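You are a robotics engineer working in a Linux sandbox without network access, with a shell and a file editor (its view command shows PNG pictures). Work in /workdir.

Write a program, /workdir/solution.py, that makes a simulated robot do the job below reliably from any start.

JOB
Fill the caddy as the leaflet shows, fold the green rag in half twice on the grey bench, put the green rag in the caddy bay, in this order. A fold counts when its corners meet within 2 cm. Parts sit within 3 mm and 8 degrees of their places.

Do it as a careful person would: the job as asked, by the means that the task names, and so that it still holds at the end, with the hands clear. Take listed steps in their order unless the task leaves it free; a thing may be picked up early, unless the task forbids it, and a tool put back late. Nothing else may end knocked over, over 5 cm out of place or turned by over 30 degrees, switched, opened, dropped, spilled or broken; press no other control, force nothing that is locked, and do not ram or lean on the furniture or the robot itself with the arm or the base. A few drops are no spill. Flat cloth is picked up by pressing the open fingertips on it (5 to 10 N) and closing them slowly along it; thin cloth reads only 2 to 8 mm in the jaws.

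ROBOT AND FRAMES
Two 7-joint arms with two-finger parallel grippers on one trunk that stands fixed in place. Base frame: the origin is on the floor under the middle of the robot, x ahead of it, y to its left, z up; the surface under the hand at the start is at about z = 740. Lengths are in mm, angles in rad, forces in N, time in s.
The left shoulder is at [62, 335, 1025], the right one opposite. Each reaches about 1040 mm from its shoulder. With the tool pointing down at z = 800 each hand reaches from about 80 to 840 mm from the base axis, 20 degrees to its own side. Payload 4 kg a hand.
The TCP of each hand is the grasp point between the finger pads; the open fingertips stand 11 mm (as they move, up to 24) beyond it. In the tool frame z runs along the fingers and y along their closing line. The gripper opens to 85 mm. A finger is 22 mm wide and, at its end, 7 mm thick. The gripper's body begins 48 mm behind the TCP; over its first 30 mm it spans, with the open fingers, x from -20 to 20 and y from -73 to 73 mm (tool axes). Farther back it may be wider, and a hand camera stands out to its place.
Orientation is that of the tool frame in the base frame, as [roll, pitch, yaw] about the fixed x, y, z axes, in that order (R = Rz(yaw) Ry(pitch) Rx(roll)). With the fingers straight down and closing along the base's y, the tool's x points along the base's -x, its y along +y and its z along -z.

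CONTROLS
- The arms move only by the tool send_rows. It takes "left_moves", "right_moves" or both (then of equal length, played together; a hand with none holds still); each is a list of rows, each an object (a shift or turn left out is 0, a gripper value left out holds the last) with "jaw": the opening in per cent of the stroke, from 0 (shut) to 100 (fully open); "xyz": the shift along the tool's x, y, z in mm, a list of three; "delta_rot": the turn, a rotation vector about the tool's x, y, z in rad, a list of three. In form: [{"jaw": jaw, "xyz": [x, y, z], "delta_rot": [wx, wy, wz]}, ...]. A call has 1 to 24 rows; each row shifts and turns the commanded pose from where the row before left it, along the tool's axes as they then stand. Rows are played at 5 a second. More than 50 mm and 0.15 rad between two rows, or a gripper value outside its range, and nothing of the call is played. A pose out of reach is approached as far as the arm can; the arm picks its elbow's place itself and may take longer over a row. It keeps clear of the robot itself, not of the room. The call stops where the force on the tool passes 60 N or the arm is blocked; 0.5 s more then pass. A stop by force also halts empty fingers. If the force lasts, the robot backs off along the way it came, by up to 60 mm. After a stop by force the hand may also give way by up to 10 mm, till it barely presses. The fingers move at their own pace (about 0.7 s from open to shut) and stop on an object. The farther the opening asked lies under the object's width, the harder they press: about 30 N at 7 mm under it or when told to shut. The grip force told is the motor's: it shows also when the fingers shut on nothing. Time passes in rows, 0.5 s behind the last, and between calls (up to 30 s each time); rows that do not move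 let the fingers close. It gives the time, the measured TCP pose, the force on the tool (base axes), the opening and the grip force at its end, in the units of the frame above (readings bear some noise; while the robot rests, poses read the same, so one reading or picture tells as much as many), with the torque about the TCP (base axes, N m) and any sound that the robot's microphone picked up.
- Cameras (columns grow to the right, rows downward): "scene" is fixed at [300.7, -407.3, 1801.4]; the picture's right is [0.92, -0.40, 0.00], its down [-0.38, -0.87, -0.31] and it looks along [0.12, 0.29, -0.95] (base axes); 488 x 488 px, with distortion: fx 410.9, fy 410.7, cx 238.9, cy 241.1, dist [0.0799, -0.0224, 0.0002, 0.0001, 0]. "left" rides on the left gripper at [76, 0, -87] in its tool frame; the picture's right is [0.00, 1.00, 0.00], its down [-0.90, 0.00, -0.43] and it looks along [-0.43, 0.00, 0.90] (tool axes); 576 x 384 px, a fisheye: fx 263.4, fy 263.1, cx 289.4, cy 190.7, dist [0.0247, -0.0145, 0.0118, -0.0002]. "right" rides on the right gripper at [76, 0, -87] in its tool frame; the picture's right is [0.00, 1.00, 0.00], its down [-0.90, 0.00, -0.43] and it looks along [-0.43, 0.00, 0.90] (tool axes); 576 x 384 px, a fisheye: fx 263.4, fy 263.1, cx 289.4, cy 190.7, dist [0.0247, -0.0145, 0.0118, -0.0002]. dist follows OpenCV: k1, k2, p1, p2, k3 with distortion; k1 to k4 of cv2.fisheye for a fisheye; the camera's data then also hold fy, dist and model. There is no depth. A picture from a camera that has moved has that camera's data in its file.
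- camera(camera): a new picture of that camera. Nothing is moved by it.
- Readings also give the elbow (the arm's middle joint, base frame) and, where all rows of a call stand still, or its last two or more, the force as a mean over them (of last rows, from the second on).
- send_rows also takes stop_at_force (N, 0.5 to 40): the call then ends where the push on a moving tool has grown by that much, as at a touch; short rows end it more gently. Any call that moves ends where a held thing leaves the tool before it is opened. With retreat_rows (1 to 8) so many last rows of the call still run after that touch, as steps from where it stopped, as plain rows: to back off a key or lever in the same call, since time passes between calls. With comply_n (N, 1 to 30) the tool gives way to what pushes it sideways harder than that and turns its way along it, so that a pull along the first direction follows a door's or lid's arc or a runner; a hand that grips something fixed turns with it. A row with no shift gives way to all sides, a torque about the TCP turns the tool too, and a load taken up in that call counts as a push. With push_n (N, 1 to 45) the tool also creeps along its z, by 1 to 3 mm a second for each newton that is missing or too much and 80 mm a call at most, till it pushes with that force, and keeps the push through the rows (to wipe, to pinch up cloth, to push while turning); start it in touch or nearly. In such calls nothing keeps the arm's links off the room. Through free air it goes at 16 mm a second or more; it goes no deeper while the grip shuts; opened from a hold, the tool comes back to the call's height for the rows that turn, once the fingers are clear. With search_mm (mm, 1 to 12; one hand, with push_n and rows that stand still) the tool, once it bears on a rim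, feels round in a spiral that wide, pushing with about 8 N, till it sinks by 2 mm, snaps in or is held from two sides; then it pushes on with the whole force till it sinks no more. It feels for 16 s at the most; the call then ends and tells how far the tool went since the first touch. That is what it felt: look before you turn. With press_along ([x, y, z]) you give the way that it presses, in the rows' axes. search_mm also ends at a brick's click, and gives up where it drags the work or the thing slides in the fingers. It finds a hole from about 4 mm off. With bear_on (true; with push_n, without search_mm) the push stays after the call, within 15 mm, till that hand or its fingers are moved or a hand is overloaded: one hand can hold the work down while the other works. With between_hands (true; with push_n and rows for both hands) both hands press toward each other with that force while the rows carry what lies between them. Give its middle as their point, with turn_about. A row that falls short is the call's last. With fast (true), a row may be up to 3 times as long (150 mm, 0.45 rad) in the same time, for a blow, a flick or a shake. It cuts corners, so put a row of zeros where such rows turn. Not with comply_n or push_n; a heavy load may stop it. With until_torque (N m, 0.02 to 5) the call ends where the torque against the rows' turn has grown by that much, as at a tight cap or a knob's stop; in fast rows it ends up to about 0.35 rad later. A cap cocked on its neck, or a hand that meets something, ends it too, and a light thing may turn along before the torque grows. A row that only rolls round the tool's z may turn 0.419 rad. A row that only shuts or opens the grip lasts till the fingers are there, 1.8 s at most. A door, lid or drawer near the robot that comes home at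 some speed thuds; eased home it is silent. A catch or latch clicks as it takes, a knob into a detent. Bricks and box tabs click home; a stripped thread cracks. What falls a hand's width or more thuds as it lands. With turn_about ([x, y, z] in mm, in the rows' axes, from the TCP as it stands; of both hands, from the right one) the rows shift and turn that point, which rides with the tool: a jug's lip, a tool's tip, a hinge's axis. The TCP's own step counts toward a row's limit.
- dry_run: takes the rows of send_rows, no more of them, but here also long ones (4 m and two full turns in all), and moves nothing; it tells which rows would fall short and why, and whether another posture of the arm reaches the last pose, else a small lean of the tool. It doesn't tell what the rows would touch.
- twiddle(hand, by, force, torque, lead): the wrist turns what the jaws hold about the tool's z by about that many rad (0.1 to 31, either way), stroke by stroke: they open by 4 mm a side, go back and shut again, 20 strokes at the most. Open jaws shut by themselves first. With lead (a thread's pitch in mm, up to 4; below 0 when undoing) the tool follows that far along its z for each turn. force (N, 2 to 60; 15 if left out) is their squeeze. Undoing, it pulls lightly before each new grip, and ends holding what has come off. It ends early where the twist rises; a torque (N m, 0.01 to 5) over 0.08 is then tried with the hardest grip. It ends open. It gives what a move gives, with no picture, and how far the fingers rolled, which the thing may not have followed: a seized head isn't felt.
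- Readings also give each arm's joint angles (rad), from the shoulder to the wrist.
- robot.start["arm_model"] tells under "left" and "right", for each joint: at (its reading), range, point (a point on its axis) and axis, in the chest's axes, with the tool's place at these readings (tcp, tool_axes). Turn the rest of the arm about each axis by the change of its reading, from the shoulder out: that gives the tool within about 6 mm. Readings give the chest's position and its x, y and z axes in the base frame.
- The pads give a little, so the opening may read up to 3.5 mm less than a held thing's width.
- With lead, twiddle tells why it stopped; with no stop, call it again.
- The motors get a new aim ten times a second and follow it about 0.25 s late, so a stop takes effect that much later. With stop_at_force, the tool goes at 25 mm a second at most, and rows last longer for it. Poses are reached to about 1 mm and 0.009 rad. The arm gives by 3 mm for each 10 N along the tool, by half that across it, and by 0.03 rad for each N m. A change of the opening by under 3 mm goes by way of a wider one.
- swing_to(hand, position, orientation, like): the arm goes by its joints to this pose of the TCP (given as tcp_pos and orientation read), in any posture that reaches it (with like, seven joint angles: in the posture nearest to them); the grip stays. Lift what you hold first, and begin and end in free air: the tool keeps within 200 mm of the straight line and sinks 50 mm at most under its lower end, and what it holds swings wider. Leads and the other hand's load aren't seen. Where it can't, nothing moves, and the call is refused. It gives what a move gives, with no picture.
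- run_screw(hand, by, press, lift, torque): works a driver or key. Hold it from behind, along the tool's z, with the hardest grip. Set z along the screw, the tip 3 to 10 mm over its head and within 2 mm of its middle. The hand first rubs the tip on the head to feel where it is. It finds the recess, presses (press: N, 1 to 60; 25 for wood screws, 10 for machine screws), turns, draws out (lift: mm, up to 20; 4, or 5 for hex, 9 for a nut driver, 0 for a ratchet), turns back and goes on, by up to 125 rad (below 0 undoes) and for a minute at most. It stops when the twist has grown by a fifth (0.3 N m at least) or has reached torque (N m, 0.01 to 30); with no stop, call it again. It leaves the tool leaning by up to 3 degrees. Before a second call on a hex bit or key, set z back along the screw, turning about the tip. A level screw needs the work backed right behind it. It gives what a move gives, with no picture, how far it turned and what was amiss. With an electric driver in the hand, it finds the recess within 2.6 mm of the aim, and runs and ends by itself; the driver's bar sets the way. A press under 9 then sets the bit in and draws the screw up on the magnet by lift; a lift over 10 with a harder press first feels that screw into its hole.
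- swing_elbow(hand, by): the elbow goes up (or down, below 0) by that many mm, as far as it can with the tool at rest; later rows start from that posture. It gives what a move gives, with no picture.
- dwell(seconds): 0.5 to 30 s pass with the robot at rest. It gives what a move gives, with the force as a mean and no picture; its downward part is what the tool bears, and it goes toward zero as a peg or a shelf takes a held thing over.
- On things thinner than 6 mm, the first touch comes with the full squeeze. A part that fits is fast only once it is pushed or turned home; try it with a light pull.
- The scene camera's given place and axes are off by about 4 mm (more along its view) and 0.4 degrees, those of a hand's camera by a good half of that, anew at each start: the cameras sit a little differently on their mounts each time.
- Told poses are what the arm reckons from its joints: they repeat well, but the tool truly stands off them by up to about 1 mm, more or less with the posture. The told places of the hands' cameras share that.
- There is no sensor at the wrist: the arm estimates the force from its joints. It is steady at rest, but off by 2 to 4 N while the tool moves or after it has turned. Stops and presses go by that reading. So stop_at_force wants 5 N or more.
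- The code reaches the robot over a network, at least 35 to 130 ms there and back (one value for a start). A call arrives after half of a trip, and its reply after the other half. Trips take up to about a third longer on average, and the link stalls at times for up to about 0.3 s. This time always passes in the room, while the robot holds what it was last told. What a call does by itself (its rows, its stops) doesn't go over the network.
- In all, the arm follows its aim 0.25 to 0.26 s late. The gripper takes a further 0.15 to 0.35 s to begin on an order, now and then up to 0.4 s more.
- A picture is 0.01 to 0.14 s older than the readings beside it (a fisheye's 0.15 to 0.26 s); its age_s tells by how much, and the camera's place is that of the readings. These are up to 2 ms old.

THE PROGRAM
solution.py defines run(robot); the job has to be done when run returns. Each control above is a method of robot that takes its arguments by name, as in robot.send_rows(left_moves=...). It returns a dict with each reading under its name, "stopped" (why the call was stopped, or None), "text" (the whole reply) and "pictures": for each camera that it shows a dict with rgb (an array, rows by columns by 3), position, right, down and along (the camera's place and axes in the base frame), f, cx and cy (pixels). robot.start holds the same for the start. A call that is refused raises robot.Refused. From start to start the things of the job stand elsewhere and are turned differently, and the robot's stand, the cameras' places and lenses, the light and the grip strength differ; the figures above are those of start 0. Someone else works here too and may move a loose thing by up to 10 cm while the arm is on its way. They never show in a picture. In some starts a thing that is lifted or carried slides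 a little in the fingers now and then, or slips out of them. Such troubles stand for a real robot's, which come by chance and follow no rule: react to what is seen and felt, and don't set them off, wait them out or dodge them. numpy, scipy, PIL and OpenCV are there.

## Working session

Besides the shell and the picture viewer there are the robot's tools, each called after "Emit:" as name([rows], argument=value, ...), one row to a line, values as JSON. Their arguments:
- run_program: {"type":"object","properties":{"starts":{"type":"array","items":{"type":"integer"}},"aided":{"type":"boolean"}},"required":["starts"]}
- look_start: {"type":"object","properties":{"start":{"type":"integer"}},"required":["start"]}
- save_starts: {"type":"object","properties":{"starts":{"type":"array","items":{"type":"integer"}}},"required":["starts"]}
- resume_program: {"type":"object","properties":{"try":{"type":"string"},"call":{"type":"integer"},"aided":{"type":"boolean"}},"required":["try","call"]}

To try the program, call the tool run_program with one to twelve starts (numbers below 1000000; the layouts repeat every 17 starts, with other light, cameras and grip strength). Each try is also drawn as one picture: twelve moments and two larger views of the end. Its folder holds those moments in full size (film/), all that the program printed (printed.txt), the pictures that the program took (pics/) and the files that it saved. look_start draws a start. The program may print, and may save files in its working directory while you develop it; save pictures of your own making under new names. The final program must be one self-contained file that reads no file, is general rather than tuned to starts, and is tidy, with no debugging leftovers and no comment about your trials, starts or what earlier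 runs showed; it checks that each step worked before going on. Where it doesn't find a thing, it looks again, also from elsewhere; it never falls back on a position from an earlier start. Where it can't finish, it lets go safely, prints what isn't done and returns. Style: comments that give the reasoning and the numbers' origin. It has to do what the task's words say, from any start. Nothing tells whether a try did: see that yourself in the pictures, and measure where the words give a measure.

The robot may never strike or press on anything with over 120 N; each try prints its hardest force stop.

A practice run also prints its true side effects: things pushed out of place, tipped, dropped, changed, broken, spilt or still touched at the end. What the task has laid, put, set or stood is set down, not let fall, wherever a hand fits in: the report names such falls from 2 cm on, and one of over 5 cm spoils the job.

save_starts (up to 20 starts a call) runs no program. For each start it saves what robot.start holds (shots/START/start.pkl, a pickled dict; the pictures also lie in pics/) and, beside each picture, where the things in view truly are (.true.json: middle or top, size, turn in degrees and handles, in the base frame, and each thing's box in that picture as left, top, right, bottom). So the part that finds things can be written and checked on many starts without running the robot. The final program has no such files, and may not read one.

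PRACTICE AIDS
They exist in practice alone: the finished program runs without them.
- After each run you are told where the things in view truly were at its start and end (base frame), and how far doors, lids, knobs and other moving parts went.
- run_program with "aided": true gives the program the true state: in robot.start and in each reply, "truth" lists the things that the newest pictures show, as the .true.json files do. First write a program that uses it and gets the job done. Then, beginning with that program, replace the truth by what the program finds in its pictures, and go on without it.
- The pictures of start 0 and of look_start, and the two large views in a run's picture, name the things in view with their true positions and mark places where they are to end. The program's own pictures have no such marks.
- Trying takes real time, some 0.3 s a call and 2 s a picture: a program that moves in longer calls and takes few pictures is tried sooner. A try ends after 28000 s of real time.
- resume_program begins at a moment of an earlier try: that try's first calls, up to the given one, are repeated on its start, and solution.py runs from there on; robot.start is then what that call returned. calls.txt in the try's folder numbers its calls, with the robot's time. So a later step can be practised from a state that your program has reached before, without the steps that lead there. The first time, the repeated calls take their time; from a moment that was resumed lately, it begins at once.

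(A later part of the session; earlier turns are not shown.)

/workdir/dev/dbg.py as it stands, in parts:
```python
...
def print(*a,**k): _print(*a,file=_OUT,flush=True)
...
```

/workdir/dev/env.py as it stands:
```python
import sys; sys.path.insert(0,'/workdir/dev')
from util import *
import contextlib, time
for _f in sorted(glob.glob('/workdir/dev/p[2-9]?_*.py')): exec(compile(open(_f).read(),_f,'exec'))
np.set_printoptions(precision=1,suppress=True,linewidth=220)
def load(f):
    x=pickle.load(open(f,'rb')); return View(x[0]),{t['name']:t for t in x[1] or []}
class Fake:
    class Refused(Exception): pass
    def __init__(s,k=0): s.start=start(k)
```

```bash
cd /workdir/dev; cat p10_geom.py p20_motion.py
```

```text
import contextlib
import functools
import itertools

import cv2
import numpy as np
from scipy import ndimage
from scipy.optimize import least_squares
from scipy.spatial.transform import Rotation

AHEAD, LEFT, UP = np.eye(3)
BENCH = 740.0  # height of the bench top, as the task tells it


# ---------------------------------------------------------------- geometry

def unit(v):
    v = np.asarray(v, float)
    return v / max(np.linalg.norm(v), 1e-12)


def norm(v):
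    return float(np.linalg.norm(v))


def wrap(angle):
    return (angle + np.pi) % (2 * np.pi) - np.pi


def heading(angle):
    return np.array([np.cos(angle), np.sin(angle), 0.0])


def angle_of(v):
    return float(np.arctan2(v[1], v[0]))


def at_height(p, z):
    return np.array([p[0], p[1], z], float)


def turn(rotvec):
    return cv2.Rodrigues(np.asarray(rotvec, float))[0]


def rotvec_of(R):
    return Rotation.from_matrix(R).as_rotvec()


def tool_down(side, lean=0.0, roll=0.0):
    """Tool axes with the fingers down and the camera towards heading `side`.

    `lean` tips the wrist towards the camera's side, `roll` towards tool y.
    """
    x = heading(side)
    R = np.column_stack([x, np.cross(-UP, x), -UP])
    return R @ turn([0, -lean, 0]) @ turn([roll, 0, 0])


class View:
    """One picture with its lens model."""

    def __init__(self, pic, mount=np.zeros(6)):
        self.rgb = np.ascontiguousarray(pic["rgb"])
        self.h, self.w = self.rgb.shape[:2]
        u, _, vt = np.linalg.svd(np.column_stack([pic["right"], pic["down"], pic["along"]]))
        self.told = np.array(pic["position"], float), u @ vt
        self.remount(mount)
        self.f = np.array([pic["f"], pic.get("fy", pic["f"])], float)
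        self.c = np.array([pic["cx"], pic["cy"]], float)
        self.fisheye = pic.get("model") == "fisheye"
        self.k = np.array(pic.get("dist", np.zeros(5)), float)
        # 1 where the room shows: inside the lens's circle and not behind the robot.
        self.clear = (cv2.blur(self.rgb.max(2), (5, 5)) > 3).astype(np.float32)

    def remount(self, mount):
        """Correct the told place by a shift and a turn in the camera's own axes."""
        pos, R = self.told
        self.pos, self.R = pos + R @ mount[:3], R @ turn(mount[3:])

    def _bend(self, t):
        k, s = self.k, t * t
        if self.fisheye:
            return t * (1 + s * (k[0] + s * (k[1] + s * (k[2] + s * k[3]))))
        return t * (1 + s * (k[0] + s * (k[1] + s * k[4])))

    def project(self, points):
        q = (np.asarray(points, float) - self.pos) @ self.R
        r = np.maximum(np.hypot(q[..., 0], q[..., 1]), 1e-9)
        t = np.minimum(np.arctan2(r, q[..., 2]), 1.6 if self.fisheye else 1.1)
        t = self._bend(t if self.fisheye else np.tan(t))
        return q[..., :2] * (t / r)[..., None] * self.f + self.c

    def rays(self, pixels):
        m = (np.asarray(pixels, float) - self.c) / self.f
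        r = np.maximum(np.hypot(m[..., 0], m[..., 1]), 1e-9)
        t = r.copy()
        for _ in range(6):
            t = t * r / self._bend(t)
        t = t if self.fisheye else np.arctan(t)
        d = np.concatenate([m * (np.sin(t) / r)[..., None], np.cos(t)[..., None]], -1)
        return d @ self.R.T

    def on_plane(self, pixels, z):
        d = self.rays(pixels)
        return self.pos + d * ((z - self.pos[2]) / np.minimum(d[..., 2], -1e-3))[..., None]

    def hide(self, balls, margin=10):
        """Mark what balls (x, y, z, radius) cover, and a margin (px) round it."""
        for ball in balls:
            ray = ball[:3] - self.pos
            if ray @ self.R[:, 2] > 0.35 * norm(ray) and norm(ray) > 1.5 * ball[3]:
                radius = self.f[0] * np.arcsin(ball[3] / norm(ray)) + margin
                cv2.circle(self.clear, self.project(ball[:3]).astype(int).tolist(), int(radius), 0, -1)

    def smooth(self):
        return cv2.GaussianBlur(self.rgb.astype(np.float32), (0, 0), 0.7)

    def tone(self):
        """Colour against the bench's: log ratios red/green and blue/green, and log brightness.

        Cast and exposure differ from camera to camera and the light falls off
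        across the bench, so brightness is taken against the bench nearby.
        """
        red, green, blue = np.moveaxis(np.log(self.smooth + 40), 2, 0)
        tone = np.dstack([red - green, blue - green, (red + green + blue) / 3])
        spots = self.on_plane(np.dstack(np.meshgrid(np.arange(0, self.w, 4), np.arange(0, self.h, 4))), BENCH)
        small = tone[::4, ::4]
        bench = (np.abs(spots[..., :2] - [540, -120]) < [190, 500]).all(2) & (self.clear[::4, ::4] > 0)
        grey = np.array([0, 0, 5.1])
        for within in ([0.13, 0.16, 0.6], [0.06, 0.07, 0.45], [0.04, 0.05, 0.35]):
            like = bench & (np.abs(small - grey) < within).all(2)
            grey = np.median(small[like], axis=0) if like.sum() > 30 else grey
        weight = like.astype(np.float32)
        light = cv2.GaussianBlur(weight * (small[..., 2] - grey[2]), (0, 0), 12)
        light /= cv2.GaussianBlur(weight, (0, 0), 12) + 0.01
        tone[..., 2] -= cv2.resize(light, (self.w, self.h))
        return (tone - grey).astype(np.float32)


def sample(image, pixels):
    """Bilinear values of an image at an array of (column, row) places."""
    pixels = np.asarray(pixels, np.float32)
    flat = pixels.reshape(-1, 2)
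    width = 1024  # cv2.remap takes no map side of 32767 or more
    padded = np.zeros(((len(flat) // width + 1) * width, 2), np.float32)
    padded[:len(flat)] = flat
    out = cv2.remap(image, padded.reshape(-1, width, 2), None, cv2.INTER_LINEAR)
    out = out.reshape((-1,) + image.shape[2:])[:len(flat)]
    return out.reshape(pixels.shape[:-1] + image.shape[2:])


class Arm:
    """Kinematics of one arm from the model that the robot tells."""

    def __init__(self, model, chest, chest_axes):
        C = np.array(chest_axes, float).T
        self.q0 = np.array(model["at"], float)
        self.range = np.array(model["range"], float)
        self.points = np.array(model["point"], float) @ C.T + chest
        self.axes = np.array([unit(a) for a in model["axis"]]) @ C.T
        self.tcp = C @ np.array(model["tcp"], float) + chest
        u, _, vt = np.linalg.svd(C @ np.array(model["tool_axes"], float).T)
        self.tool = u @ vt

    def forward(self, q):
        """TCP, tool axes, and each joint's point and axis."""
        R, t = np.eye(3), np.zeros(3)
        points, axes = np.empty((7, 3)), np.empty((7, 3))
        for i in range(7):
            points[i], axes[i] = R @ self.points[i] + t, R @ self.axes[i]
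            step = turn(axes[i] * (q[i] - self.q0[i]))
            R, t = step @ R, step @ (t - points[i]) + points[i]
        return R @ self.tcp + t, R @ self.tool, points, axes

    def solve(self, p, R, q, upright=0.0, steps=40):
        """Joint angles near q for a pose, or None.

        With `upright` the spare freedom is used to raise the elbow.
        """
        q = np.array(q, float)
        low, high = self.range[:, 0] + 0.04, self.range[:, 1] - 0.04
        for i in range(steps):
            at, axes_at, points, axes = self.forward(q)
            error = np.concatenate([(p - at) / 300, cv2.Rodrigues(R @ axes_at.T)[0].ravel()])
            free = upright if i < steps - 8 else 0.0
            if norm(error) < 1e-3 and not free:
                return q
            J = np.vstack([np.cross(axes, at - points).T / 300, axes.T])
            inverse = J.T @ np.linalg.inv(J @ J.T + 1e-3 * np.eye(6))
            dq = inverse @ error
            if free:
                rise = np.zeros(7)
                rise[:3] = np.cross(axes[:3], points[3] - points[:3])[:, 2] / 300
                dq += free * (np.eye(7) - inverse @ J) @ rise
            q = np.clip(q + dq * min(1.0, 0.4 / max(np.abs(dq).max(), 1e-9)), low, high)
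        return None


# --------------------------------------------------------------- obstacles

class Box:
    def __init__(self, foot, size, axes=np.eye(3)):
        self.half, self.axes = np.array(size, float) / 2, axes
        self.middle = foot + axes[:, 2] * self.half[2]

    def distance(self, points):
        d = np.abs((points - self.middle) @ self.axes) - self.half
        return np.linalg.norm(np.maximum(d, 0), axis=-1) + np.minimum(d.max(-1), 0)


class Rod:
    def __init__(self, foot, axis, length, radius):
        self.axis, self.half, self.radius = axis, length / 2, radius
        self.middle = foot + axis * self.half

    def distance(self, points):
        along = (points - self.middle) @ self.axis
        out = np.linalg.norm(points - self.middle - along[..., None] * self.axis, axis=-1)
        a, b = np.abs(along) - self.half, out - self.radius
        return np.hypot(np.maximum(a, 0), np.maximum(b, 0)) + np.minimum(np.maximum(a, b), 0)


class Room:
    """What is known to stand about, as named lists of solids."""

    def __init__(self):
        self.solids = {}

    def gap(self, balls, touching=()):
        """Least distance of balls (x, y, z, radius) from the solids, and whose it is."""
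        gaps = [(float((solid.distance(balls[..., :3]) - balls[..., 3]).min()), name)
                for name, solids in self.solids.items() if name not in touching
                for solid in solids]
        return min(gaps, default=(np.inf, None))


# ------------------------------------------------------------------ motion

class Trouble(Exception):
    """A step went wrong in a way that calls for a new look and a new try."""


class Blocked(Trouble):
    """A move cannot be made; nothing has moved."""


def toward(way, angle):
    """The level rotation vector that tips fingers which point down towards a way."""
    return np.cross(way, UP) * angle


def split_pose(R):
    """Tool axes as (level rotation vector that tips the tool, camera side)."""
    axis = np.cross(-UP, R[:, 2])
    tip = unit(axis) * np.arctan2(norm(axis), -R[2, 2])
    return tip, angle_of(turn(-tip) @ R[:, 0])


def join_pose(tip, side):
    return turn(tip) @ tool_down(side)


def finger_length(width):
    """How far the fingertips stand beyond the TCP: 11 mm open, 24 mm shut, on an arc."""
    return float(np.interp(width, [0, 20, 42, 65, 85], [24.5, 24, 22.5, 18, 11]))


def gripper_balls(width):
    """The hand as balls (x, y, z, radius) in the tool frame, fingers first."""
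    end, y = finger_length(width), width / 2
    half = [(x, y + 3.5, end - d, 3.5) for x in (-7.5, 0, 7.5) for d in (3.5, 11, 19, 27, 35)]
    for x in (-7, 7):  # the links bulge outwards behind the 38 mm long pads
        half += [(x, y + 8, end - 46, 9), (x, y + 17, end - 61, 13), (x, y / 2 + 35, end - 78, 14),
                 (x, 54, -78, 17)]
    half += [(0, 24, -68, 20), (56, 25, -153, 29)]
    body = [(0, 0, -68, 20), (0, 0, -108, 41), (0, 0, -145, 41), (0, 0, -185, 39),
            (0, 0, -225, 39), (0, 0, -265, 41), (0, 0, -310, 48),
            (83, 0, -100, 21), (55, 0, -115, 20), (56, 0, -153, 29), (-45, 0, -104, 21)]
    half = np.array(half, float)
    return np.vstack([half, half * [1, -1, 1, 1], body])


class Goal:
    """A pose that a hand passes, with the speed (mm/s), opening and clearance of the way there."""

    def __init__(self, p, R=None, jaw=None, speed=220.0, clearance=None):
        self.p, self.R, self.jaw, self.speed = np.array(p, float), R, jaw, speed
        self.clearance = clearance


class Hand:
    STROKE = 85.0
    UPPER, FORE, WRIST = 420.8, 314.4, 309.5  # link lengths of the told arm model
    SHUT = finger_length(0)

    def __init__(self, rig, name):
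        self.rig, self.name = rig, name
        start = rig.robot.start
        self.arm = Arm(start["arm_model"][name], np.array(start["chest position"]),
                       start["chest axes"])
        self.shoulder = self.arm.points[1]
        self.mount = np.zeros(6)  # how its camera sits off the told place
        self.load = np.empty((0, 4))  # what it holds, as balls in the tool frame

    def read(self, key):
        return np.array(self.rig.readings[f"{self.name}_{key}"], float)

    p = property(lambda self: self.read("tcp_pos"))
    R = property(lambda self: Rotation.from_euler("xyz", self.read("orientation")).as_matrix())
    q = property(lambda self: self.read("joint angles"))
    force = property(lambda self: self.read("force"))
    width = property(lambda self: float(self.read("gripper_width")))
    tip = property(lambda self: self.p + self.SHUT * self.R[:, 2])
    side = property(lambda self: split_pose(self.R)[1])

    def bearing(self, p):
        return angle_of(np.asarray(p) - self.shoulder)

    def elbow(self, wrist):
        """The elbow's highest place for a place of the wrist."""
        line = wrist - self.shoulder
        d = np.clip(norm(line), 150, self.UPPER + self.FORE - 1)
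        along = (d * d + self.UPPER ** 2 - self.FORE ** 2) / (2 * d)
        u = unit(line)
        return self.shoulder + along * u + np.sqrt(self.UPPER ** 2 - along ** 2) * unit(UP - u[2] * u)

    def ease(self, p, R):
        """Least margin (rad) that the elbow-up posture keeps at a pose.

        Outside it the wrist flips over or a joint meets its stop (the told
        ranges, less a little), and the arm then swings its elbow into the room.
        """
        wrist = p - self.WRIST * R[:, 2]
        line = wrist - self.shoulder
        if not 200 < norm(line) < self.UPPER + self.FORE - 1:
            return -1.0
        elbow = self.elbow(wrist)
        along = unit(wrist - elbow)
        across = heading(angle_of(line) + np.pi / 2)
        fold = np.arccos(along @ unit(elbow - self.shoulder))
        bend = np.arccos(np.clip(R[:, 2] @ along, -1, 1))
        swivel = np.arctan2(R[:, 2] @ across, R[:, 2] @ np.cross(across, along))
        roll = np.arctan2(along @ R[:, 1], along @ R[:, 0])
        return float(min(fold - 0.4, 2.4 - fold, bend - 0.25, 1.97 - bend, 1.5 - abs(swivel),
                         2.75 - abs(roll), (norm(line[:2]) - 130) / 200,
                         (norm((p - 110 * R[:, 2] - self.shoulder)[:2]) - 150) / 200))

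    def posture(self, p, R):
        """The elbow-up joint angles for a pose, or None if it is out of reach."""
        seed = [self.arm.axes[0, 2] * self.bearing(p - self.WRIST * R[:, 2]),
                0.6, 0.0, 1.3, 0.0, 1.2, 0.0]
        _, axes, _, joint_axes = self.arm.forward(seed)
        seed[6] = np.sign(joint_axes[6, 2]) * wrap(split_pose(R)[1] - split_pose(axes)[1])
        return self.arm.solve(p, R, seed, upright=0.5)

    def balls(self, p, R, width, elbow=None, laden=True):
        """Hand, load and arm as balls in the base frame; the elbow is up unless it is given."""
        hand = np.vstack([gripper_balls(width)] + [self.load] * laden)
        hand[:, :3] = p + hand[:, :3] @ R.T
        wrist = p - self.WRIST * R[:, 2]
        elbow = self.elbow(wrist) if elbow is None else elbow
        return np.vstack([hand, np.linspace([*wrist, 46], [*elbow, 50], 8),
                          np.linspace([*elbow, 52], [*self.shoulder, 52], 9)])

    body = property(lambda self: self.balls(self.p, self.R, self.width, self.read("elbow")))

    def raise_elbow(self):
        """Move by move the elbow drifts sideways, in the end into the wall."""
        if norm(self.read("elbow") - self.elbow(self.p - self.WRIST * self.R[:, 2])) > 70:
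            with contextlib.suppress(Trouble):
                self.rig.call("swing_elbow", hand=self.name, by=200)

    def least_lean(self, place, side, along=None, tilt=np.zeros(3)):
        """The most upright pose with this camera side that the arm takes easily.

        `place` gives the TCP for given tool axes. The tool is tipped by `tilt`
        and leans in the upright plane of heading `along` (else of the shoulder).
        """
        along = self.bearing(place(tool_down(side))) if along is None else along
        for lean in sorted(np.arange(-0.9, 0.91, 0.03), key=abs):
            R = join_pose(tilt + toward(heading(along), lean), side)
            if self.ease(place(R), R) > 0.08:
                return place(R), R
        raise Blocked(f"the {self.name} hand cannot reach {np.round(place(tool_down(side)))}")

    def tip_at(self, point, side=None, speed=200.0, jaw=None, **leaning):
        """The goal that brings the shut fingertips to a point."""
        pose = self.least_lean(lambda R: point - self.SHUT * R[:, 2],
                               self.side if side is None else side, **leaning)
        return Goal(*pose, jaw=jaw, speed=speed)

    def shifted(self, by, speed=200.0, jaw=None):
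        """The goal that shifts the fingertips and turns the tool no more than it must."""
        try:
            return self.tip_at(self.tip + by, speed=speed, jaw=jaw, tilt=split_pose(self.R)[0])
        except Blocked:
            return Goal(self.p + by, jaw=jaw, speed=speed)

    def aim(self, target, distance, side):
        """The goal from which the camera sees a target clear of the fingers."""
        camera, sight = np.array([76, 0, -87.0]), np.array([-np.sin(0.1), 0, np.cos(0.1)])
        return Goal(*self.least_lean(lambda R: target - R @ (camera + distance * sight), side))

    def legs(self, goals):
        """Start and end of each leg as (place, tip, side).

        Turns go round the way that keeps the last joint off its stops, which
        lie where the camera faces the shoulder.
        """
        q = self.q
        _, R, _, axes = self.arm.forward(np.append(q[:6], 0.0))
        mid = self.bearing(self.p) + wrap(split_pose(R)[1] - self.bearing(self.p))
        wound = mid - q[6] * float(axes[6] @ R[:, 2])
        last = (self.p, split_pose(self.R)[0], wound + wrap(self.side - wound))
        out = []
        for goal in goals:
            tip, side = last[1:]
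            if goal.R is not None:
                tip, side = split_pose(goal.R)
                mid = self.bearing(goal.p - self.WRIST * goal.R[:, 2])
                near = last[2] + wrap(side - last[2])
                side = near if abs(near - last[2]) < 0.3 else mid + wrap(side - mid)
            out.append((last, (goal.p, tip, side)))
            last = out[-1][1]
        return out

    def go(self, *goals, **options):
        return self.rig.go({self: goals}, **options)

    def highest(self, p, R, limit):
        """The highest place over p, up to a limit, at which the arm still takes these axes."""
        places = (at_height(p, z) for z in np.arange(limit, p[2], -15))
        return next((place for place in places if self.ease(place, R) > 0), p)

    def travel(self, goal, jaw=None):
        """Go to a goal by the lowest way that is free: up, across and down."""
        self.raise_elbow()
        low, high = sorted((self.p[2], goal.p[2]))
        inner = at_height((self.p + goal.p) / 2 * [1, 0.7, 0], low)  # room to turn in, off the wall
        for clearance, detour, rise in itertools.product((12, 3), (0, 1), (0, 35, 80, 130, 190)):
            stops = [(inner, self.R), (inner, goal.R)] * detour + [(goal.p, goal.R)]
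            route = [Goal(self.highest(self.p, self.R, high + rise), speed=150)]
            route += [Goal(self.highest(p, R, high + rise), R, jaw, clearance=clearance) for p, R in stops]
            with contextlib.suppress(Blocked):
                return self.go(*route, Goal(goal.p, goal.R, speed=120))
        raise Blocked(f"the {self.name} hand finds no way to {np.round(goal.p)}")

    def view(self, target, distance, sides):
        """Look at a target with the camera on the first of these sides that can be reached."""
        for side in sides:
            with contextlib.suppress(Blocked):
                self.travel(self.aim(target, distance, side))
                return self.look()
        raise Blocked(f"the {self.name} hand cannot look at {np.round(target)}")

    def grip(self, width):
        return self.rig.send({self: [{"jaw": 100 * width / self.STROKE}]})

    def look(self):
        self.rig.wait(0.5)  # a picture is up to 0.26 s older than its pose
        view = View(self.rig.call("camera", camera=self.name)["pictures"][self.name], self.mount)
        view.hide(self.body[:len(gripper_balls(0))], 5)
        view.hide(next(hand for hand in self.rig.hands if hand is not self).body)
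        return view


class Rig:
    """The robot: both hands, the latest readings and what it knows of the room."""

    def __init__(self, robot):
        self.robot = robot
        self.readings = dict(robot.start)
        self.left, self.right = Hand(self, "left"), Hand(self, "right")
        self.hands = (self.left, self.right)
        self.room = Room()

    def call(self, control, **arguments):
        try:
            reply = getattr(self.robot, control)(**arguments)
        except self.robot.Refused as refusal:
            raise Trouble(f"{control} was refused: {refusal}") from None
        self.readings.update(reply)
        return reply

    def wait(self, seconds):
        self.call("dwell", seconds=seconds)

    def send(self, rows, **options):
        """Play rows, 24 to a call; gives the reason of a stop, or None."""
        for i in range(0, max(map(len, rows.values())), 24):
            moves = {hand.name + "_moves": r[i:i + 24] for hand, r in rows.items()}
            stopped = self.call("send_rows", **moves, **options)["stopped"]
            if stopped:
                return stopped
        return None

    def gap(self, moving, touching=()):
        """Least clearance, and from what, of the moving hands {hand: balls}."""
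        a, b = (moving[hand] if hand in moving else hand.body for hand in self.hands)
        between = np.linalg.norm(a[:, None, :3] - b[:, :3], axis=2) - a[:, None, 3] - b[:, 3]
        return min((float(between.min()) - 10, "other arm"),
                   self.room.gap(np.vstack(list(moving.values())), touching))

    def path(self, plan):
        """Row by row, poses {hand: (p, R, width)} through goals, and the clearance asked there."""
        legs = {hand: hand.legs(goals) for hand, goals in plan.items()}
        width = {hand: hand.width for hand in plan}
        for i in range(len(next(iter(plan.values())))):
            count = 1
            for hand, goals in plan.items():
                a, b = legs[hand][i]
                turning = np.hypot(norm(b[1] - a[1]), b[2] - a[2])
                step = min(goals[i].speed / 5, 48.0)  # 5 rows a second, 50 mm and 0.15 rad a row
                count = max(count, int(np.ceil(max(norm(b[0] - a[0]) / step, turning / 0.125))))
                width[hand] = width[hand] if goals[i].jaw is None else goals[i].jaw
            for t in np.arange(1, count + 1) / count:
                poses = {}
                for hand in plan:
                    p, tip, side = (a + t * (b - a) for a, b in zip(*legs[hand][i]))
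                    poses[hand] = (p, join_pose(tip, side), width[hand])
                yield poses, next(iter(plan.values()))[i].clearance

    def rows(self, plan, touching=()):
        """The rows for a plan; raises Blocked if hand or arm would hit something on it.

        The arm follows rows with the least turn of its joints, which foretells the elbow's way.
        """
        before = {hand: (hand.p, hand.R, hand.width) for hand in plan}
        joints = {hand: hand.q for hand in plan}
        least = min(self.gap({hand: hand.body for hand in plan}, touching)[0] - 1, 0)
        rows = {hand: [] for hand in plan}
        for poses, clearance in self.path(plan):
            moving = {}
            for hand, (p, R, width) in poses.items():
                q = hand.arm.solve(p, R, joints[hand])
                if q is None and clearance is not None:
                    raise Blocked("the way is out of reach")
                joints[hand] = joints[hand] if q is None else q
                moving[hand] = hand.balls(p, R, width, hand.arm.forward(joints[hand])[2][3])
                p0, R0, width0 = before[hand]
                row = {"xyz": (R0.T @ (p - p0)).tolist(), "delta_rot": rotvec_of(R0.T @ R).tolist()}
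                rows[hand].append(row if width == width0 else {**row, "jaw": 100 * width / Hand.STROKE})
            gap, name = self.gap(moving, touching)
            if gap < (least if clearance is None else clearance):
                raise Blocked(f"the way is blocked by the {name}")
            before = poses
        return rows

    def go(self, plan, touching=(), **options):
        """Lead one or both hands through their goals; gives the reason of a stop asked for."""
        stopped = self.send(self.rows(plan, touching), **options)
        if stopped and "stop_at_force" not in options:
            raise Trouble(stopped)
        if not stopped and any(norm(hand.p - goals[-1].p) > 25 for hand, goals in plan.items()):
            raise Trouble("a move fell short")
        return stopped
```

```bash
cd /workdir/dev; cat dbg.py dbg_rag.py t_site.py t_rag.py arm.py var.sh; cat ../tmp/seq2.py; cat ../tmp/rb.py
```

```text
# ---- development hooks (not part of the final program)
import time as _time, pickle as _pickle, json as _json, traceback as _tb
_T0=_time.time()
np.set_printoptions(precision=1,suppress=True,linewidth=200)
_N=[0]; _K=[0]; _TRUTH={}
_oldcall=Rig.call
_LOG=open('log.jsonl','w'); _OUT=open('out.txt','w'); _print=print
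def print(*a,**k): _print(*a,file=_OUT,flush=True)
def _call(self,control,**a):
    _N[0]+=1
    rep=_oldcall(self,control,**a)
    for t in rep.get('truth') or []: _TRUTH[t['name']]=t
    if rep.get('stopped') and 'as was asked' not in rep['stopped']: print(f'  !{_N[0]} STOP',rep['stopped'][:160])
    if control=='send_rows':
        extra=[k+': '+str(v) for k,v in rep.items() if not k.startswith(('head pan','left_','right_','chest','truth','pictures','text','stopped','clock')) and 'joints allow' not in k and not k.startswith(('stop','hardest'))]
        if extra: print(f'  !{_N[0]}',[e.replace('approached as far as the arm can','').replace('(1 is at the shoulder)','')[:200] for e in extra])
    rec={k:v for k,v in rep.items() if k not in('pictures','text')}
    rec['n']=_N[0]; rec['control']=control; rec['real']=round(_time.time()-_T0,1)
    rec['args']={k:v for k,v in a.items() if not k.endswith('_moves')}
    if control=='camera':
        _K[0]+=1; _pickle.dump((rep['pictures'][a['camera']],rep.get('truth'),{**{k:v for k,v in self.readings.items() if k.startswith(('left_','right_'))},'mount':getattr(self,a['camera']).mount if a['camera']!='scene' else None}),open(f"v{_K[0]:03d}_{_N[0]}{a['camera'][0]}.pkl",'wb'))
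    _LOG.write(_json.dumps(rec,default=str)+'\n'); _LOG.flush()
    return rep
Rig.call=_call
_oldinit=Rig.__init__
def _init(self,robot): _pickle.dump({k:v for k,v in robot.start.items() if k!='pictures'},open('start.pkl','wb')); _oldinit(self,robot)
Rig.__init__=_init
def T(rig,name):
    for t in rig.readings.get('truth') or []: _TRUTH[t['name']]=t
    return _TRUTH.get(name)
def note(rig,*a): print(f"[{_N[0]} v{_K[0]} t={rig.readings['clock']:.0f}]",*a)
def corners(rig):
    t=T(rig,'green rag'); return np.array(t['own_corners']) if t else None
def spread4(rig):
    c=corners(rig); d=np.linalg.norm(c[:,None,:2]-c[None,:,:2],axis=2); o=np.argsort(c[:,2]); r=(c-c.mean(0)).round().astype(int)
    return f"max {d.max():.0f} x {r[:,0].tolist()} y {r[:,1].tolist()} z {(c[:,2]-740).astype(int).tolist()}"
def hook(cls,name,after=None,before=None):
    old=getattr(cls,name)
    def new(self,*a,**k):
        if before: before(self,*a,**k)
        r=old(self,*a,**k)
        if after: after(self,r,*a,**k)
        return r
    setattr(cls,name,new)
LAST,PULL=VAR[:2]
_RNG=np.random.default_rng()
def _take(s,r,holds,push):
    c=corners(s.rig); out=[]
    for h in holds:
        w=h.hand.width
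        d=np.linalg.norm(c-h.hand.tip,axis=1); out.append(f"{h.hand.name[0].upper()} w{w} c{d.argmin()}@{d.min():.0f}")
    note(s.rig,'pinch',push,*out)
hook(RagWork,'pinch',_take)
def _swing(s): s._sw=bool(_RNG.random()<VAR[2]) and not s.__dict__.pop('_f1',False); s.__dict__.pop('_f1',0); return s._sw
RagWork.swing=_swing
def _oe(s): s._oe=bool(_RNG.random()<VAR[4]); return s._oe
RagWork.over_edge=_oe
hook(RagWork,'lay_out',lambda s,r,*a,**k: note(s.rig,f'laid span {norm(s.left.tip-s.right.tip):.0f}{"s"*s._sw} open {T(s.rig,"green rag")["lies_open"]}',s.left.width,s.right.width))
hook(RagWork,'draw_out',lambda s,r,*a: note(s.rig,f'drawn {"E" if s._oe else "B"}{((s.left.tip-corners(s.rig))@r).max():.0f}'))
hook(RagWork,'open_up',before=lambda s,*a: note(s.rig,'OPEN'))
def _half(s,r):
    c=corners(s.rig); o=np.argsort(c[:,1]); out=[]
    under=s.__dict__.get('_near')
    for i,j in (o[:2],o[2:]):
        if under is not None and i not in under: i,j=j,i
        out.append((c[i]-c[j])[:2].astype(int).tolist())
    s._order=o
    note(s.rig,'HALF top-bottom',out,'z',(c[:,2]-740).astype(int).tolist(),np.round(r[0].rectangle()[2:4]),np.round(s.breadths).astype(int).tolist())
hook(RagWork,'half',_half)
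def _once(s):
    s._f1=True
    ends=[s.right.tip,s.left.tip]; e=unit((ends[1]-ends[0])*[1,1,0]); n=np.cross(e,UP)
    c=corners(s.rig); o=np.argsort(c@n)[:2]; s._near=list(o)
    note(s.rig,'FOLD1',round(angle_of(e),1),[round(float((ends[np.argmin([norm(p-c[i]) for p in ends])]-c[i])@n)) for i in np.argsort(c@n)])
def _once2(s,r):
    c=corners(s.rig); s._order=o=np.argsort(c[:,1]); note(s.rig,'F1',[round(norm((c[i]-c[j])[:2])) for i,j in (o[:2],o[2:])])
hook(RagWork,'fold_once',_once2,before=_once)
def _f2(s):
    c=corners(s.rig); o=s.__dict__.get('_order',np.arange(4))
    return f"fixed-moved {(c[o[:2]].mean(0)-c[o[2:]].mean(0)).round().astype(int).tolist()} "+spread4(s.rig)
hook(RagWork,'slip_off',lambda s,r,h,*a: note(s.rig,'off',_f2(s)),lambda s,h,*a: note(s.rig,'held',h.width,_f2(s)))
hook(RagWork,'quarter',lambda s,r,sh: note(s.rig,'QUARTER',np.round(sh.rectangle()[2:],2),np.round(s.breadths).astype(int).tolist(),_f2(s)))
hook(RagWork,'bay_goals',lambda s,r,h: note(s.rig,'BAY',round(h),s.left.width))
def _stowed(s,r):
    t=T(s.rig,'green rag'); note(s.rig,'STOWED',spread4(s.rig),'centre',np.array(t['centre'])-s.site.caddy.bay,t.get('size'),t['lies_open'])
hook(RagWork,'stow',_stowed)
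hook(RagWork,'take_overhang',lambda s,r,e,o,j: note(s.rig,'OVER jut',round(j),s.left.width))
hook(RagWork,'abreast',lambda s,r,span,*p: len(p)>3 and (p[0][0]>s.brink or abs(p[0][1]-p[-1][1])>1) and note(s.rig,'via',round(p[0][0]-s.site.front),round(p[0][1]-p[-1][1])))
_LAY=[[725, -20, 492, -81, -95, 811, -142, -83], [775, -70, 553, -85, 72, 873, -187, -80], [775, -70, 552, 28, 104, 870, -170, -71], [675, -170, 438, -218, 102, 762, -254, -90], [625, -20, 414, -33, 79, 701, -119, -96], [775, -170, 495, -194, 78, 813, -254, -79], [775, -70, 551, -118, -97, 847, -185, -100], [725, -120, 503, -161, 74, 818, -218, -100], [775, -120, 525, -154, 66, 852, -236, -95], [725, -120, 487, -159, 96, 739, -217, -86], [675, -220, 469, -215, -79, 762, -331, -86], [775, -120, 535, -97, -99, 825, -234, -91], [725, -70, 489, -94, 72, 779, -157, -92], [625, -70, 386, -133, 111, 710, -179, -76], [775, -170, 512, -195, -91, 857, -284, -96], [775, -70, 530, -130, 178, 853, -194, -90], [775, -120, 547, -159, -97, 853, -209, -107]]
def virtual_fill(site):
    site.filled=list(SHAPES); site.set_caddy(site.caddy.R,site.caddy.t)
def true_site(rig,k):
    bx,by,cx,cy,ca,lx,ly,la=_LAY[k]; site=Site(rig)
    site.front,site.left,site.wall=bx-415,by+620,by-620
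    site.solids.update({"bench":[Box([bx,by,700],[830,1240,40])],"wall":[Box([700,site.wall-50,0],[2000,100,2500])],"next table":[Box([site.front+645,site.left+405,700],[800,800,40])]})
    site.set_caddy(turn(UP*np.radians(ca)),np.array([cx,cy,740.])); virtual_fill(site)
    R=turn(UP*np.radians(la+90)); f=np.array([lx,ly,740.])-R[:,0]*67; leaning=R@axes_along(LEAFLET_UP)
    site.solids["leaflet"]=[Box(f+20*leaning[:,0],[40,420,297],leaning),Box(f+120*R[:,0],[150,420,100],R)]
    return site
class Enough(Exception): pass
def layout(rig):
    c=T(rig,'paint caddy')
    if c is None: rig.right.look(); c=T(rig,'paint caddy')
    return int(np.argmin([abs(l[2]-c['centre'][0])+abs(l[3]-c['centre'][1])+abs(l[4]-c['yaw']) for l in _LAY]))
def run(robot):
    rig=Rig(robot)
    try:
        k=layout(rig); site=true_site(rig,k); site.filled=[]
        for h in rig.hands: site.go_home(h)
        w=RagWork(rig,site); note(rig,'layout',k)
        def late(s):
            if rig.readings['clock']>VAR[3]-(60 if s.tries<=0 else 0): raise Enough
        hook(RagWork,'find',before=late)
        for attempt in range(12):
            try:
                w.spread(); w.fold_once(); w.fold_again(); w.stow(); w.check_stowed(); note(rig,'END',spread4(rig))
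            except Trouble as e: w.recover(e)
    except Trouble as e: note(rig,'TROUBLE',e)
    except Enough: note(rig,'TIME')
    except Exception: print(_tb.format_exc()[-900:])
ARM={'left': {'at': [0.32934, 0.61488, -0.38083, 0.92276, 0.21572, 1.63625, 2.50909], 'range': [[-3.05433, 3.05433], [-2.19911, 2.19911], [-3.05433, 3.05433], [0.03491, 2.53073], [-3.05433, 3.05433], [-2.04204, 2.04204], [-3.05433, 3.05433]], 'point': [[60.0, 330.0, -128.4], [61.7, 335.1, 0.0], [178.7, 301.9, 171.8], [289.8, 257.6, 345.0], [454.0, 130.0, 360.2], [539.2, 67.5, 367.2], [539.1, 67.2, 199.7]], 'axis': [[0.0, 0.0, -1.0], [0.3234, 0.9463, 0.0], [0.5459, -0.1866, 0.8168], [0.5875, 0.7803, -0.2145], [0.8057, -0.5886, 0.066], [0.5899, 0.8075, -0.0008], [0.0, -0.001, -1.0]], 'slides': [False, False, False, False, False, False, False], 'tcp': [539.1, 67.0, 57.7], 'tool_axes': [[-1.0, -0.0016, 0.0], [-0.0016, 1.0, -0.001], [0.0, -0.001, -1.0]]}, 'right': {'at': [0.41609, 0.55519, 0.97232, 1.46852, -0.46234, 1.35909, -2.55795], 'range': [[-3.05433, 3.05433], [-2.19911, 2.19911], [-3.05433, 3.05433], [0.03491, 2.53073], [-3.05433, 3.05433], [-2.04204, 2.04204], [-3.05433, 3.05433]], 'point': [[60.0, -330.0, -128.4], [62.2, -334.9, 0.0], [166.2, -295.9, 178.8], [270.3, -246.0, 354.8], [443.2, -353.0, 308.5], [529.8, -409.8, 286.4], [530.2, -409.6, 119.0]], 'axis': [[0.0, 0.0, 1.0], [-0.4042, 0.9147, 0.0], [-0.4821, -0.213, -0.8498], [0.4145, 0.7991, -0.4355], [-0.817, 0.5375, 0.2086], [0.5497, 0.8353, 0.0008], [-0.0018, 0.0002, 1.0]], 'slides': [False, False, False, False, False, False, False], 'tcp': [530.5, -409.7, -23.1], 'tool_axes': [[-1.0, -0.0016, -0.0018], [-0.0016, 1.0, -0.0002], [0.0018, -0.0002, -1.0]]}}
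cd /workdir/dev; echo "VAR=$1" > var.py; shift; ./mk.sh p10_geom.py p20_motion.py dbg.py arm.py var.py "$@"
import sys; sys.path.insert(0,'/workdir/dev')
from env import *
# seq2.py cols size r run:k,k ... rectified views (radius r) with true corners
cols,size,r=int(sys.argv[1]),int(sys.argv[2]),int(sys.argv[3]); ims=[]
for a in sys.argv[4:]:
    run,_,ks=a.partition(':'); fs=sorted(glob.glob(f'/workdir/runs/{run}/v*.pkl'))
    for f in ([fs[int(k)-(int(k)>0)] for k in ks.split(',')] if ks else fs):
        pic,tr,rd=pickle.load(open(f,'rb')); v=View(pic,rd['mount']); t={x['name']:x for x in tr}.get('green rag')
        if not t: continue
        c=np.array(t['centre']); c[2]=748; st=np.linspace(-r,r,size)
        im=plane(v,c,-LEFT,-AHEAD,st,st).copy()
        for i,p in enumerate(t['own_corners']):
            q=v.on_plane(v.project(np.array(p)),c[2])-c; cv2.circle(im,(int((r-q[1])/r*size/2),int((r-q[0])/r*size/2)),2,[(255,0,0),(0,0,255),(255,0,255),(0,0,0)][i],-1)
        ims.append(label(im,run[:3]+run[9:]+' '+os.path.basename(f)[2:4]))
save(grid(ims,min(len(ims),cols)))
import sys,glob,re
for d in sorted(glob.glob(f'/workdir/runs/{sys.argv[1]}_start*'),key=lambda s:int(s.split('start')[1])):
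    out=[]
    for l in open(d+'/out.txt'):
        l=l.rstrip(); m=re.match(r'\[(\d+) v(\d+) t=(\d+)\] (.*)',l)
        if not m: out.append('{'+l.strip()[:90]+'}'); continue
        n,v,t,s=m.groups()
        if s.startswith('layout'): continue
        if s.startswith('pinch'): s=re.sub(r' w| c',' ',s[6:]).replace('6.5 ','').replace('L ','L').replace('R ','R'); out.append(s+';')
        elif s.startswith('laid'): p=s.split(); out.append(f'{p[0]} {p[2]} {p[4]} |')
        elif s.startswith(('held','off','QUARTER','STOWED','stroked','unstroked')) and len(sys.argv)<3: out.append(s.split()[0]+' '+re.search(r'max (\d+)',s)[1]+(' '+s[s.index('centre'):s.index(' None')] if 'centre' in s else ''))
        else: out.append(f'<{t}s v{v} {s[:110]}>'.replace(', ',','))
    print(d.split('/')[-1],' '.join(out))
```

```bash
cd /workdir; grep -h -E "held|off |F1|HALF|OVER" runs/055_start{0,1,3,10,13,14}/out.txt; python3 tmp/seq2.py 3 420 150 055_start0:13 055_start1:13 055_start3:9 055_start10:11 055_start13:10 055_start14:10; sed -n 300,326p dev/p50_rag.py
```

```text
[139 v10 t=329] F1 [10, 11]
[144 v11 t=342] HALF top-bottom [[-9, 5], [-5, 10]] z [1, -15, -5, 4] [284. 145.] [146, 146, 148]
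[147 v11 t=352] OVER jut 38 3.6
[151 v12 t=361] held 2.9 fixed-moved [-2, -4, -26] max 11 x [3, 2, -1, -5] y [-4, 6, -2, 0] z [1, 32, 26, 4]
[153 v12 t=364] off fixed-moved [2, 0, -7] max 9 x [5, 0, -1, -3] y [-3, 4, -4, 2] z [1, 12, 4, 1]
[142 v10 t=355] F1 [11, 9]
[146 v11 t=366] HALF top-bottom [[-11, -2], [-8, 4]] z [-13, 1, 2, 1] [294. 146.] [145, 147, 148]
[149 v11 t=375] OVER jut 26 3.6
[153 v12 t=384] held 2.8 fixed-moved [4, 2, -27] max 12 x [0, -4, -3, 6] y [2, -4, 0, 2] z [34, 24, 3, 1]
[155 v12 t=387] off fixed-moved [7, 6, -2] max 17 x [-1, -6, -1, 8] y [-1, -5, 2, 5] z [6, 2, 2, 1]
[95 v6 t=235] F1 [12, 6]
[99 v7 t=246] HALF top-bottom [[-9, 8], [-1, 6]] z [1, -5, -4, 3] [290. 143.] [144, 145, 149]
[102 v7 t=255] OVER jut 33 3.6
[106 v8 t=264] held 2.8 fixed-moved [0, -10, -23] max 22 x [2, 0, 0, -2] y [-8, 14, -3, -2] z [1, 31, 19, 3]
[108 v8 t=267] off fixed-moved [4, -9, -6] max 21 x [4, -4, 0, -1] y [-8, 12, -2, -2] z [1, 9, 5, 2]
[121 v8 t=297] F1 [8, 4]
[125 v9 t=307] HALF top-bottom [[-5, 6], [1, 4]] z [1, -8, -4, 3] [289. 145.] [145, 147, 146]
[128 v9 t=317] OVER jut 36 3.2
[132 v10 t=326] held 2.9 fixed-moved [0, -9, -19] max 16 x [2, 0, 1, -2] y [-7, 9, 0, -2] z [1, 23, 19, 3]
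[134 v10 t=328] off fixed-moved [0, -8, -4] max 16 x [2, -1, 1, -2] y [-7, 9, -2, -1] z [1, 7, 6, 4]
[102 v7 t=255] F1 [8, 2]
[106 v8 t=266] HALF top-bottom [[-4, 7], [0, 2]] z [0, 3, 1, -3] [295. 144.] [140, 149, 147]
[109 v8 t=275] OVER jut 26 3.2
[113 v9 t=284] held 2.3 fixed-moved [-4, 2, -18] max 13 x [3, -4, 0, 0] y [-6, 5, -2, 4] z [17, 4, 1, 25]
[115 v9 t=287] off fixed-moved [0, 3, -3] max 13 x [2, -2, 2, -2] y [-7, 5, -2, 4] z [5, 2, 1, 4]
[97 v7 t=241] F1 [4, 6]
[101 v8 t=251] HALF top-bottom [[-3, 2], [-6, 0]] z [2, -9, -2, 15] [302. 149.] [150, 150, 150]
[104 v8 t=260] OVER jut 21 2.4
[108 v9 t=269] held 2.4 fixed-moved [4, 15, -18] max 17 x [4, 0, -4, 0] y [7, -7, -8, 8] z [2, 28, 20, 10]
[110 v9 t=272] off fixed-moved [4, 18, -4] max 20 x [5, 0, -4, -2] y [9, -8, -9, 9] z [1, 8, 4, 3]
            hand.go(hand.shifted(UP * max(900 - hand.tip[2], 0), jaw=60), goal)
        except Blocked:
            hand.travel(goal, jaw=60)
        return Sheet(hand.look(), z)

    def make_room(self, room):
        """The right hand waits high up, so far right of the caddy's left end."""
        right = self.right
        aside = right.tip_at(np.array([self.near + 60, max(self.low - room, -520), 1050]), 0.6, jaw=60)
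        if norm(right.p - aside.p) > 20:
            try:
                right.go(right.shifted(UP * max(930 - right.tip[2], 0) - 20 * LEFT), aside)
            except Blocked:
                self.site.retreat()
                right.travel(aside)

    def see(self, x, y, distance, room=170, z=BENCH + 2):
        self.make_room(room)
        return self.look_down(self.left, x, y, distance, z=z)

    def find(self):
        """A picture of the whole rag, wherever it has come to lie."""
        front = self.site.front
        for x, y in ((self.near + 155, self.mid), self.site.caddy.t[:2], (front + 420, self.mid),
                     (front + 400, self.high + 60)):
            with contextlib.suppress(Trouble):
                sheet = self.see(x, y, 510, 170 + max(self.mid - y, 0))
```

View /workdir/tmp/a.png

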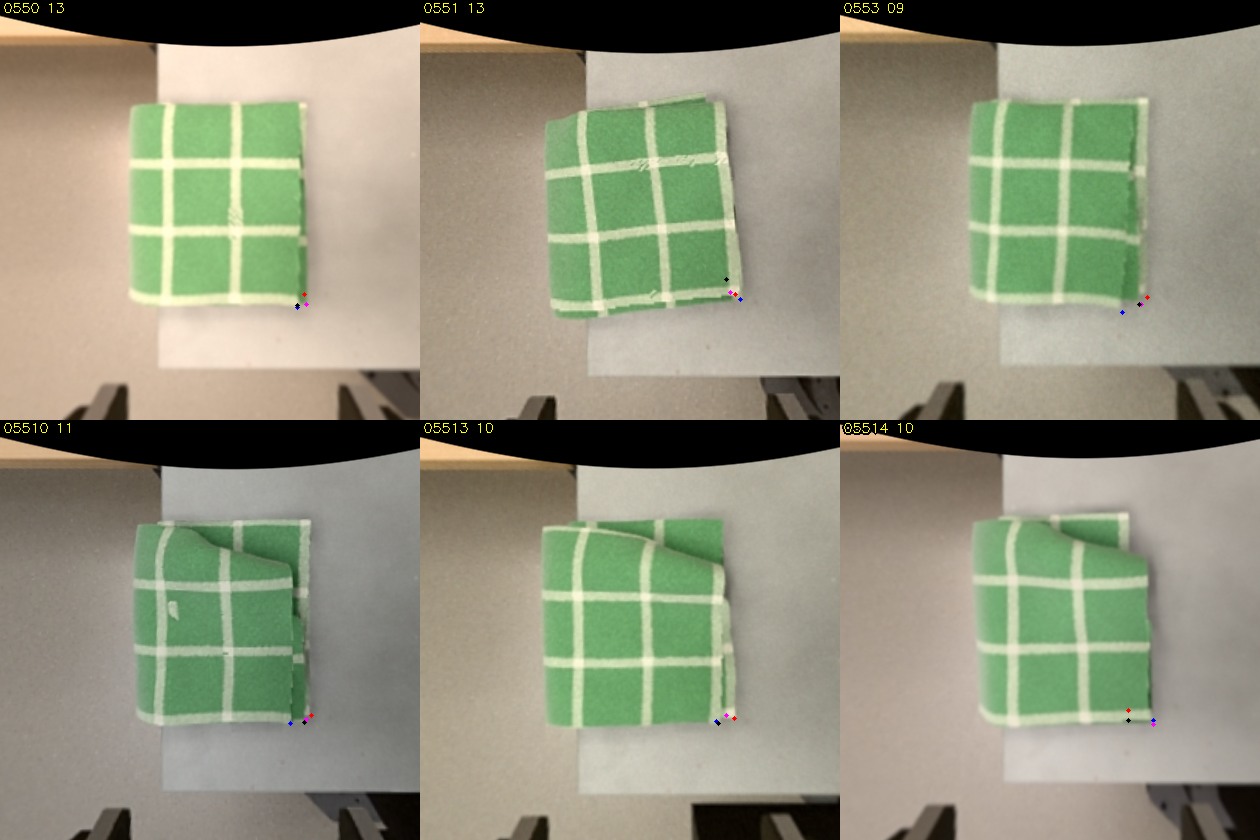

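```bash
cd /workdir; cat tmp/draw.py; grep -h HALF runs/05[1-5]_start*/out.txt | cut -c1-150; python3 - <<'E'
import json
l=[json.loads(x) for x in open('/workdir/runs/055_start8/log.jsonl')]
r=l[20]; print(r.keys()); print([t for t in r['truth'] if t['name']=='green rag'])
E
```

```text
import json,glob,sys,numpy as np
np.set_printoptions(precision=0,suppress=True)
rows=[]
for d in sorted(glob.glob('/workdir/runs/05[134]_start*')):
    L=[json.loads(l) for l in open(d+'/log.jsonl')]
    def C(r):
        t=[t for t in r.get('truth') or [] if t['name']=='green rag']; return np.array(t[0]['own_corners']) if t else None
    for i,r in enumerate(L[:-1]):
        if r['control']=='dwell' and r['args']['seconds']==0.8:
            j=i+1
            while j+1<len(L) and L[j]['left_tcp_pos'][2]>830: j+=1
            a,b=C(r),C(L[j])
            if a is None or b is None: continue
            p,q=np.array(r['left_tcp_pos']),np.array(L[j]['left_tcp_pos']); way=(q-p)*[1,1,0]; way/=np.linalg.norm(way)
            k=a[:,2].argmin(); hang=p[2]-24-a[k,2]
            rows.append((hang,a[k,2]-740,(a[k]-p)@way,np.cross(way,a[k]-p)[2],np.linalg.norm((b[k]-q)[:2]),r['left_gripper_width'],d[14:]))
rows.sort()
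print(len(rows))
for r in rows: print(f"h{r[0]:.0f} z{r[1]:.0f} fw{r[2]:.0f} lat{r[3]:.0f} ->{r[4]:.0f} w{r[5]}",end=' | ')
[122 v9 t=293] HALF top-bottom [[-9, -5], [-7, -6]] z [-13, -1, 8, 1] [295.4 143.    0.9]
[143 v9 t=345] HALF top-bottom [[0, 4], [-19, 2]] z [1, -15, -13, 14] [291.4 151.7   0.9]
[139 v10 t=336] HALF top-bottom [[-11, 0], [-8, 5]] z [-11, 1, 2, -1] [289.8 143.6   0.9]
[131 v9 t=291] HALF top-bottom [[-4, -2], [-41, 5]] z [10, 4, 1, -3] [304.8 145.4   0.9]
[141 v10 t=329] HALF top-bottom [[-15, 6], [-6, 8]] z [1, -15, -9, 1] [286.1 144.    0.9]
[134 v9 t=319] HALF top-bottom [[-25, 12], [-10, 5]] z [-9, 9, 1, -7] [297.9 141.6   0.9]
[136 v9 t=309] HALF top-bottom [[-8, -1], [-14, 8]] z [-9, 1, 1, -7] [297.8 142.2   0.9]
[109 v7 t=250] HALF top-bottom [[2, 3], [15, 8]] z [-18, 1, 2, -8] [289.8 143.2   0.9]
[198 v13 t=470] HALF top-bottom [[5, 22], [-36, 11]] z [1, 6, -24, -15] [299.6 146.2   0.9]
[197 v13 t=470] HALF top-bottom [[-19, -6], [5, -9]] z [2, 1, 4, -11] [301.1 149.7   0.9]
[222 v15 t=515] HALF top-bottom [[9, -4], [5, -8]] z [14, 11, -9, 10] [296.7 144.4   0.9]
[104 v7 t=238] HALF top-bottom [[20, -25], [14, 11]] z [-33, -13, 4, 1] [292.3 148.    0.9]
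[99 v7 t=230] HALF top-bottom [[-27, 0], [-15, 1]] z [-8, 3, 1, -15] [287.7 156.    0.9] [154, 149, 149]
[248 v23 t=579] HALF top-bottom [[1, 14], [-41, 9]] z [2, 7, 1, 3] [297.4 151.1   0.9] [141, 147, 154]
[127 v8 t=283] HALF top-bottom [[-2, 19], [-27, 13]] z [1, 3, -17, 1] [303.1 148.8   0.9] [139, 145, 148]
[138 v9 t=320] HALF top-bottom [[-33, 7], [-32, 7]] z [3, 11, 3, 10] [292.8 159.    1. ] [162, 161, 164]
[242 v14 t=596] HALF top-bottom [[0, 5], [1, 8]] z [1, 1, 4, 4] [290.5 143.9   1. ] [141, 141, 143]
[104 v7 t=250] HALF top-bottom [[32, -35], [-2, -4]] z [1, 1, 1, 22] [292.4 147.1   0.9] [140, 150, 150]
[144 v11 t=342] HALF top-bottom [[-9, 5], [-5, 10]] z [1, -15, -5, 4] [284. 145.] [146, 146, 148]
[146 v11 t=366] HALF top-bottom [[-11, -2], [-8, 4]] z [-13, 1, 2, 1] [294. 146.] [145, 147, 148]
[125 v9 t=307] HALF top-bottom [[-5, 6], [1, 4]] z [1, -8, -4, 3] [289. 145.] [145, 147, 146]
[106 v8 t=266] HALF top-bottom [[-4, 7], [0, 2]] z [0, 3, 1, -3] [295. 144.] [140, 149, 147]
[101 v8 t=251] HALF top-bottom [[-3, 2], [-6, 0]] z [2, -9, -2, 15] [302. 149.] [150, 150, 150]
[99 v7 t=246] HALF top-bottom [[-9, 8], [-1, 6]] z [1, -5, -4, 3] [290. 143.] [144, 145, 149]
dict_keys(['stopped', 'clock', 'left_tcp_pos', 'left_orientation', 'left_force', 'left_mean force', 'left_ft_torque', 'left_gripper_width', 'left_finger_force', 'left_joint angles', 'left_elbow', 'right_tcp_pos', 'right_orientation', 'right_force', 'right_mean force', 'right_ft_torque', 'right_gripper_width', 'right_finger_force', 'right_joint angles', 'right_elbow', "left joints allow a turn about the tool's z of", 'chest position', 'chest axes', 'truth', 'n', 'control', 'real', 'args'])
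[{'name': 'green rag', 'centre': [627.0, 382.0, 756.0], 'corners': [[556.0, 344.0, 751.0], [603.0, 234.0, 760.0], [702.0, 437.0, 757.0], [665.0, 462.0, 755.0]], 'top_z': 814.0, 'own_corners': [[571.0, 371.0, 814.0], [645.0, 415.0, 761.0], [623.0, 375.0, 741.0], [603.0, 234.0, 760.0]], 'lies_open': 0.22}]
```

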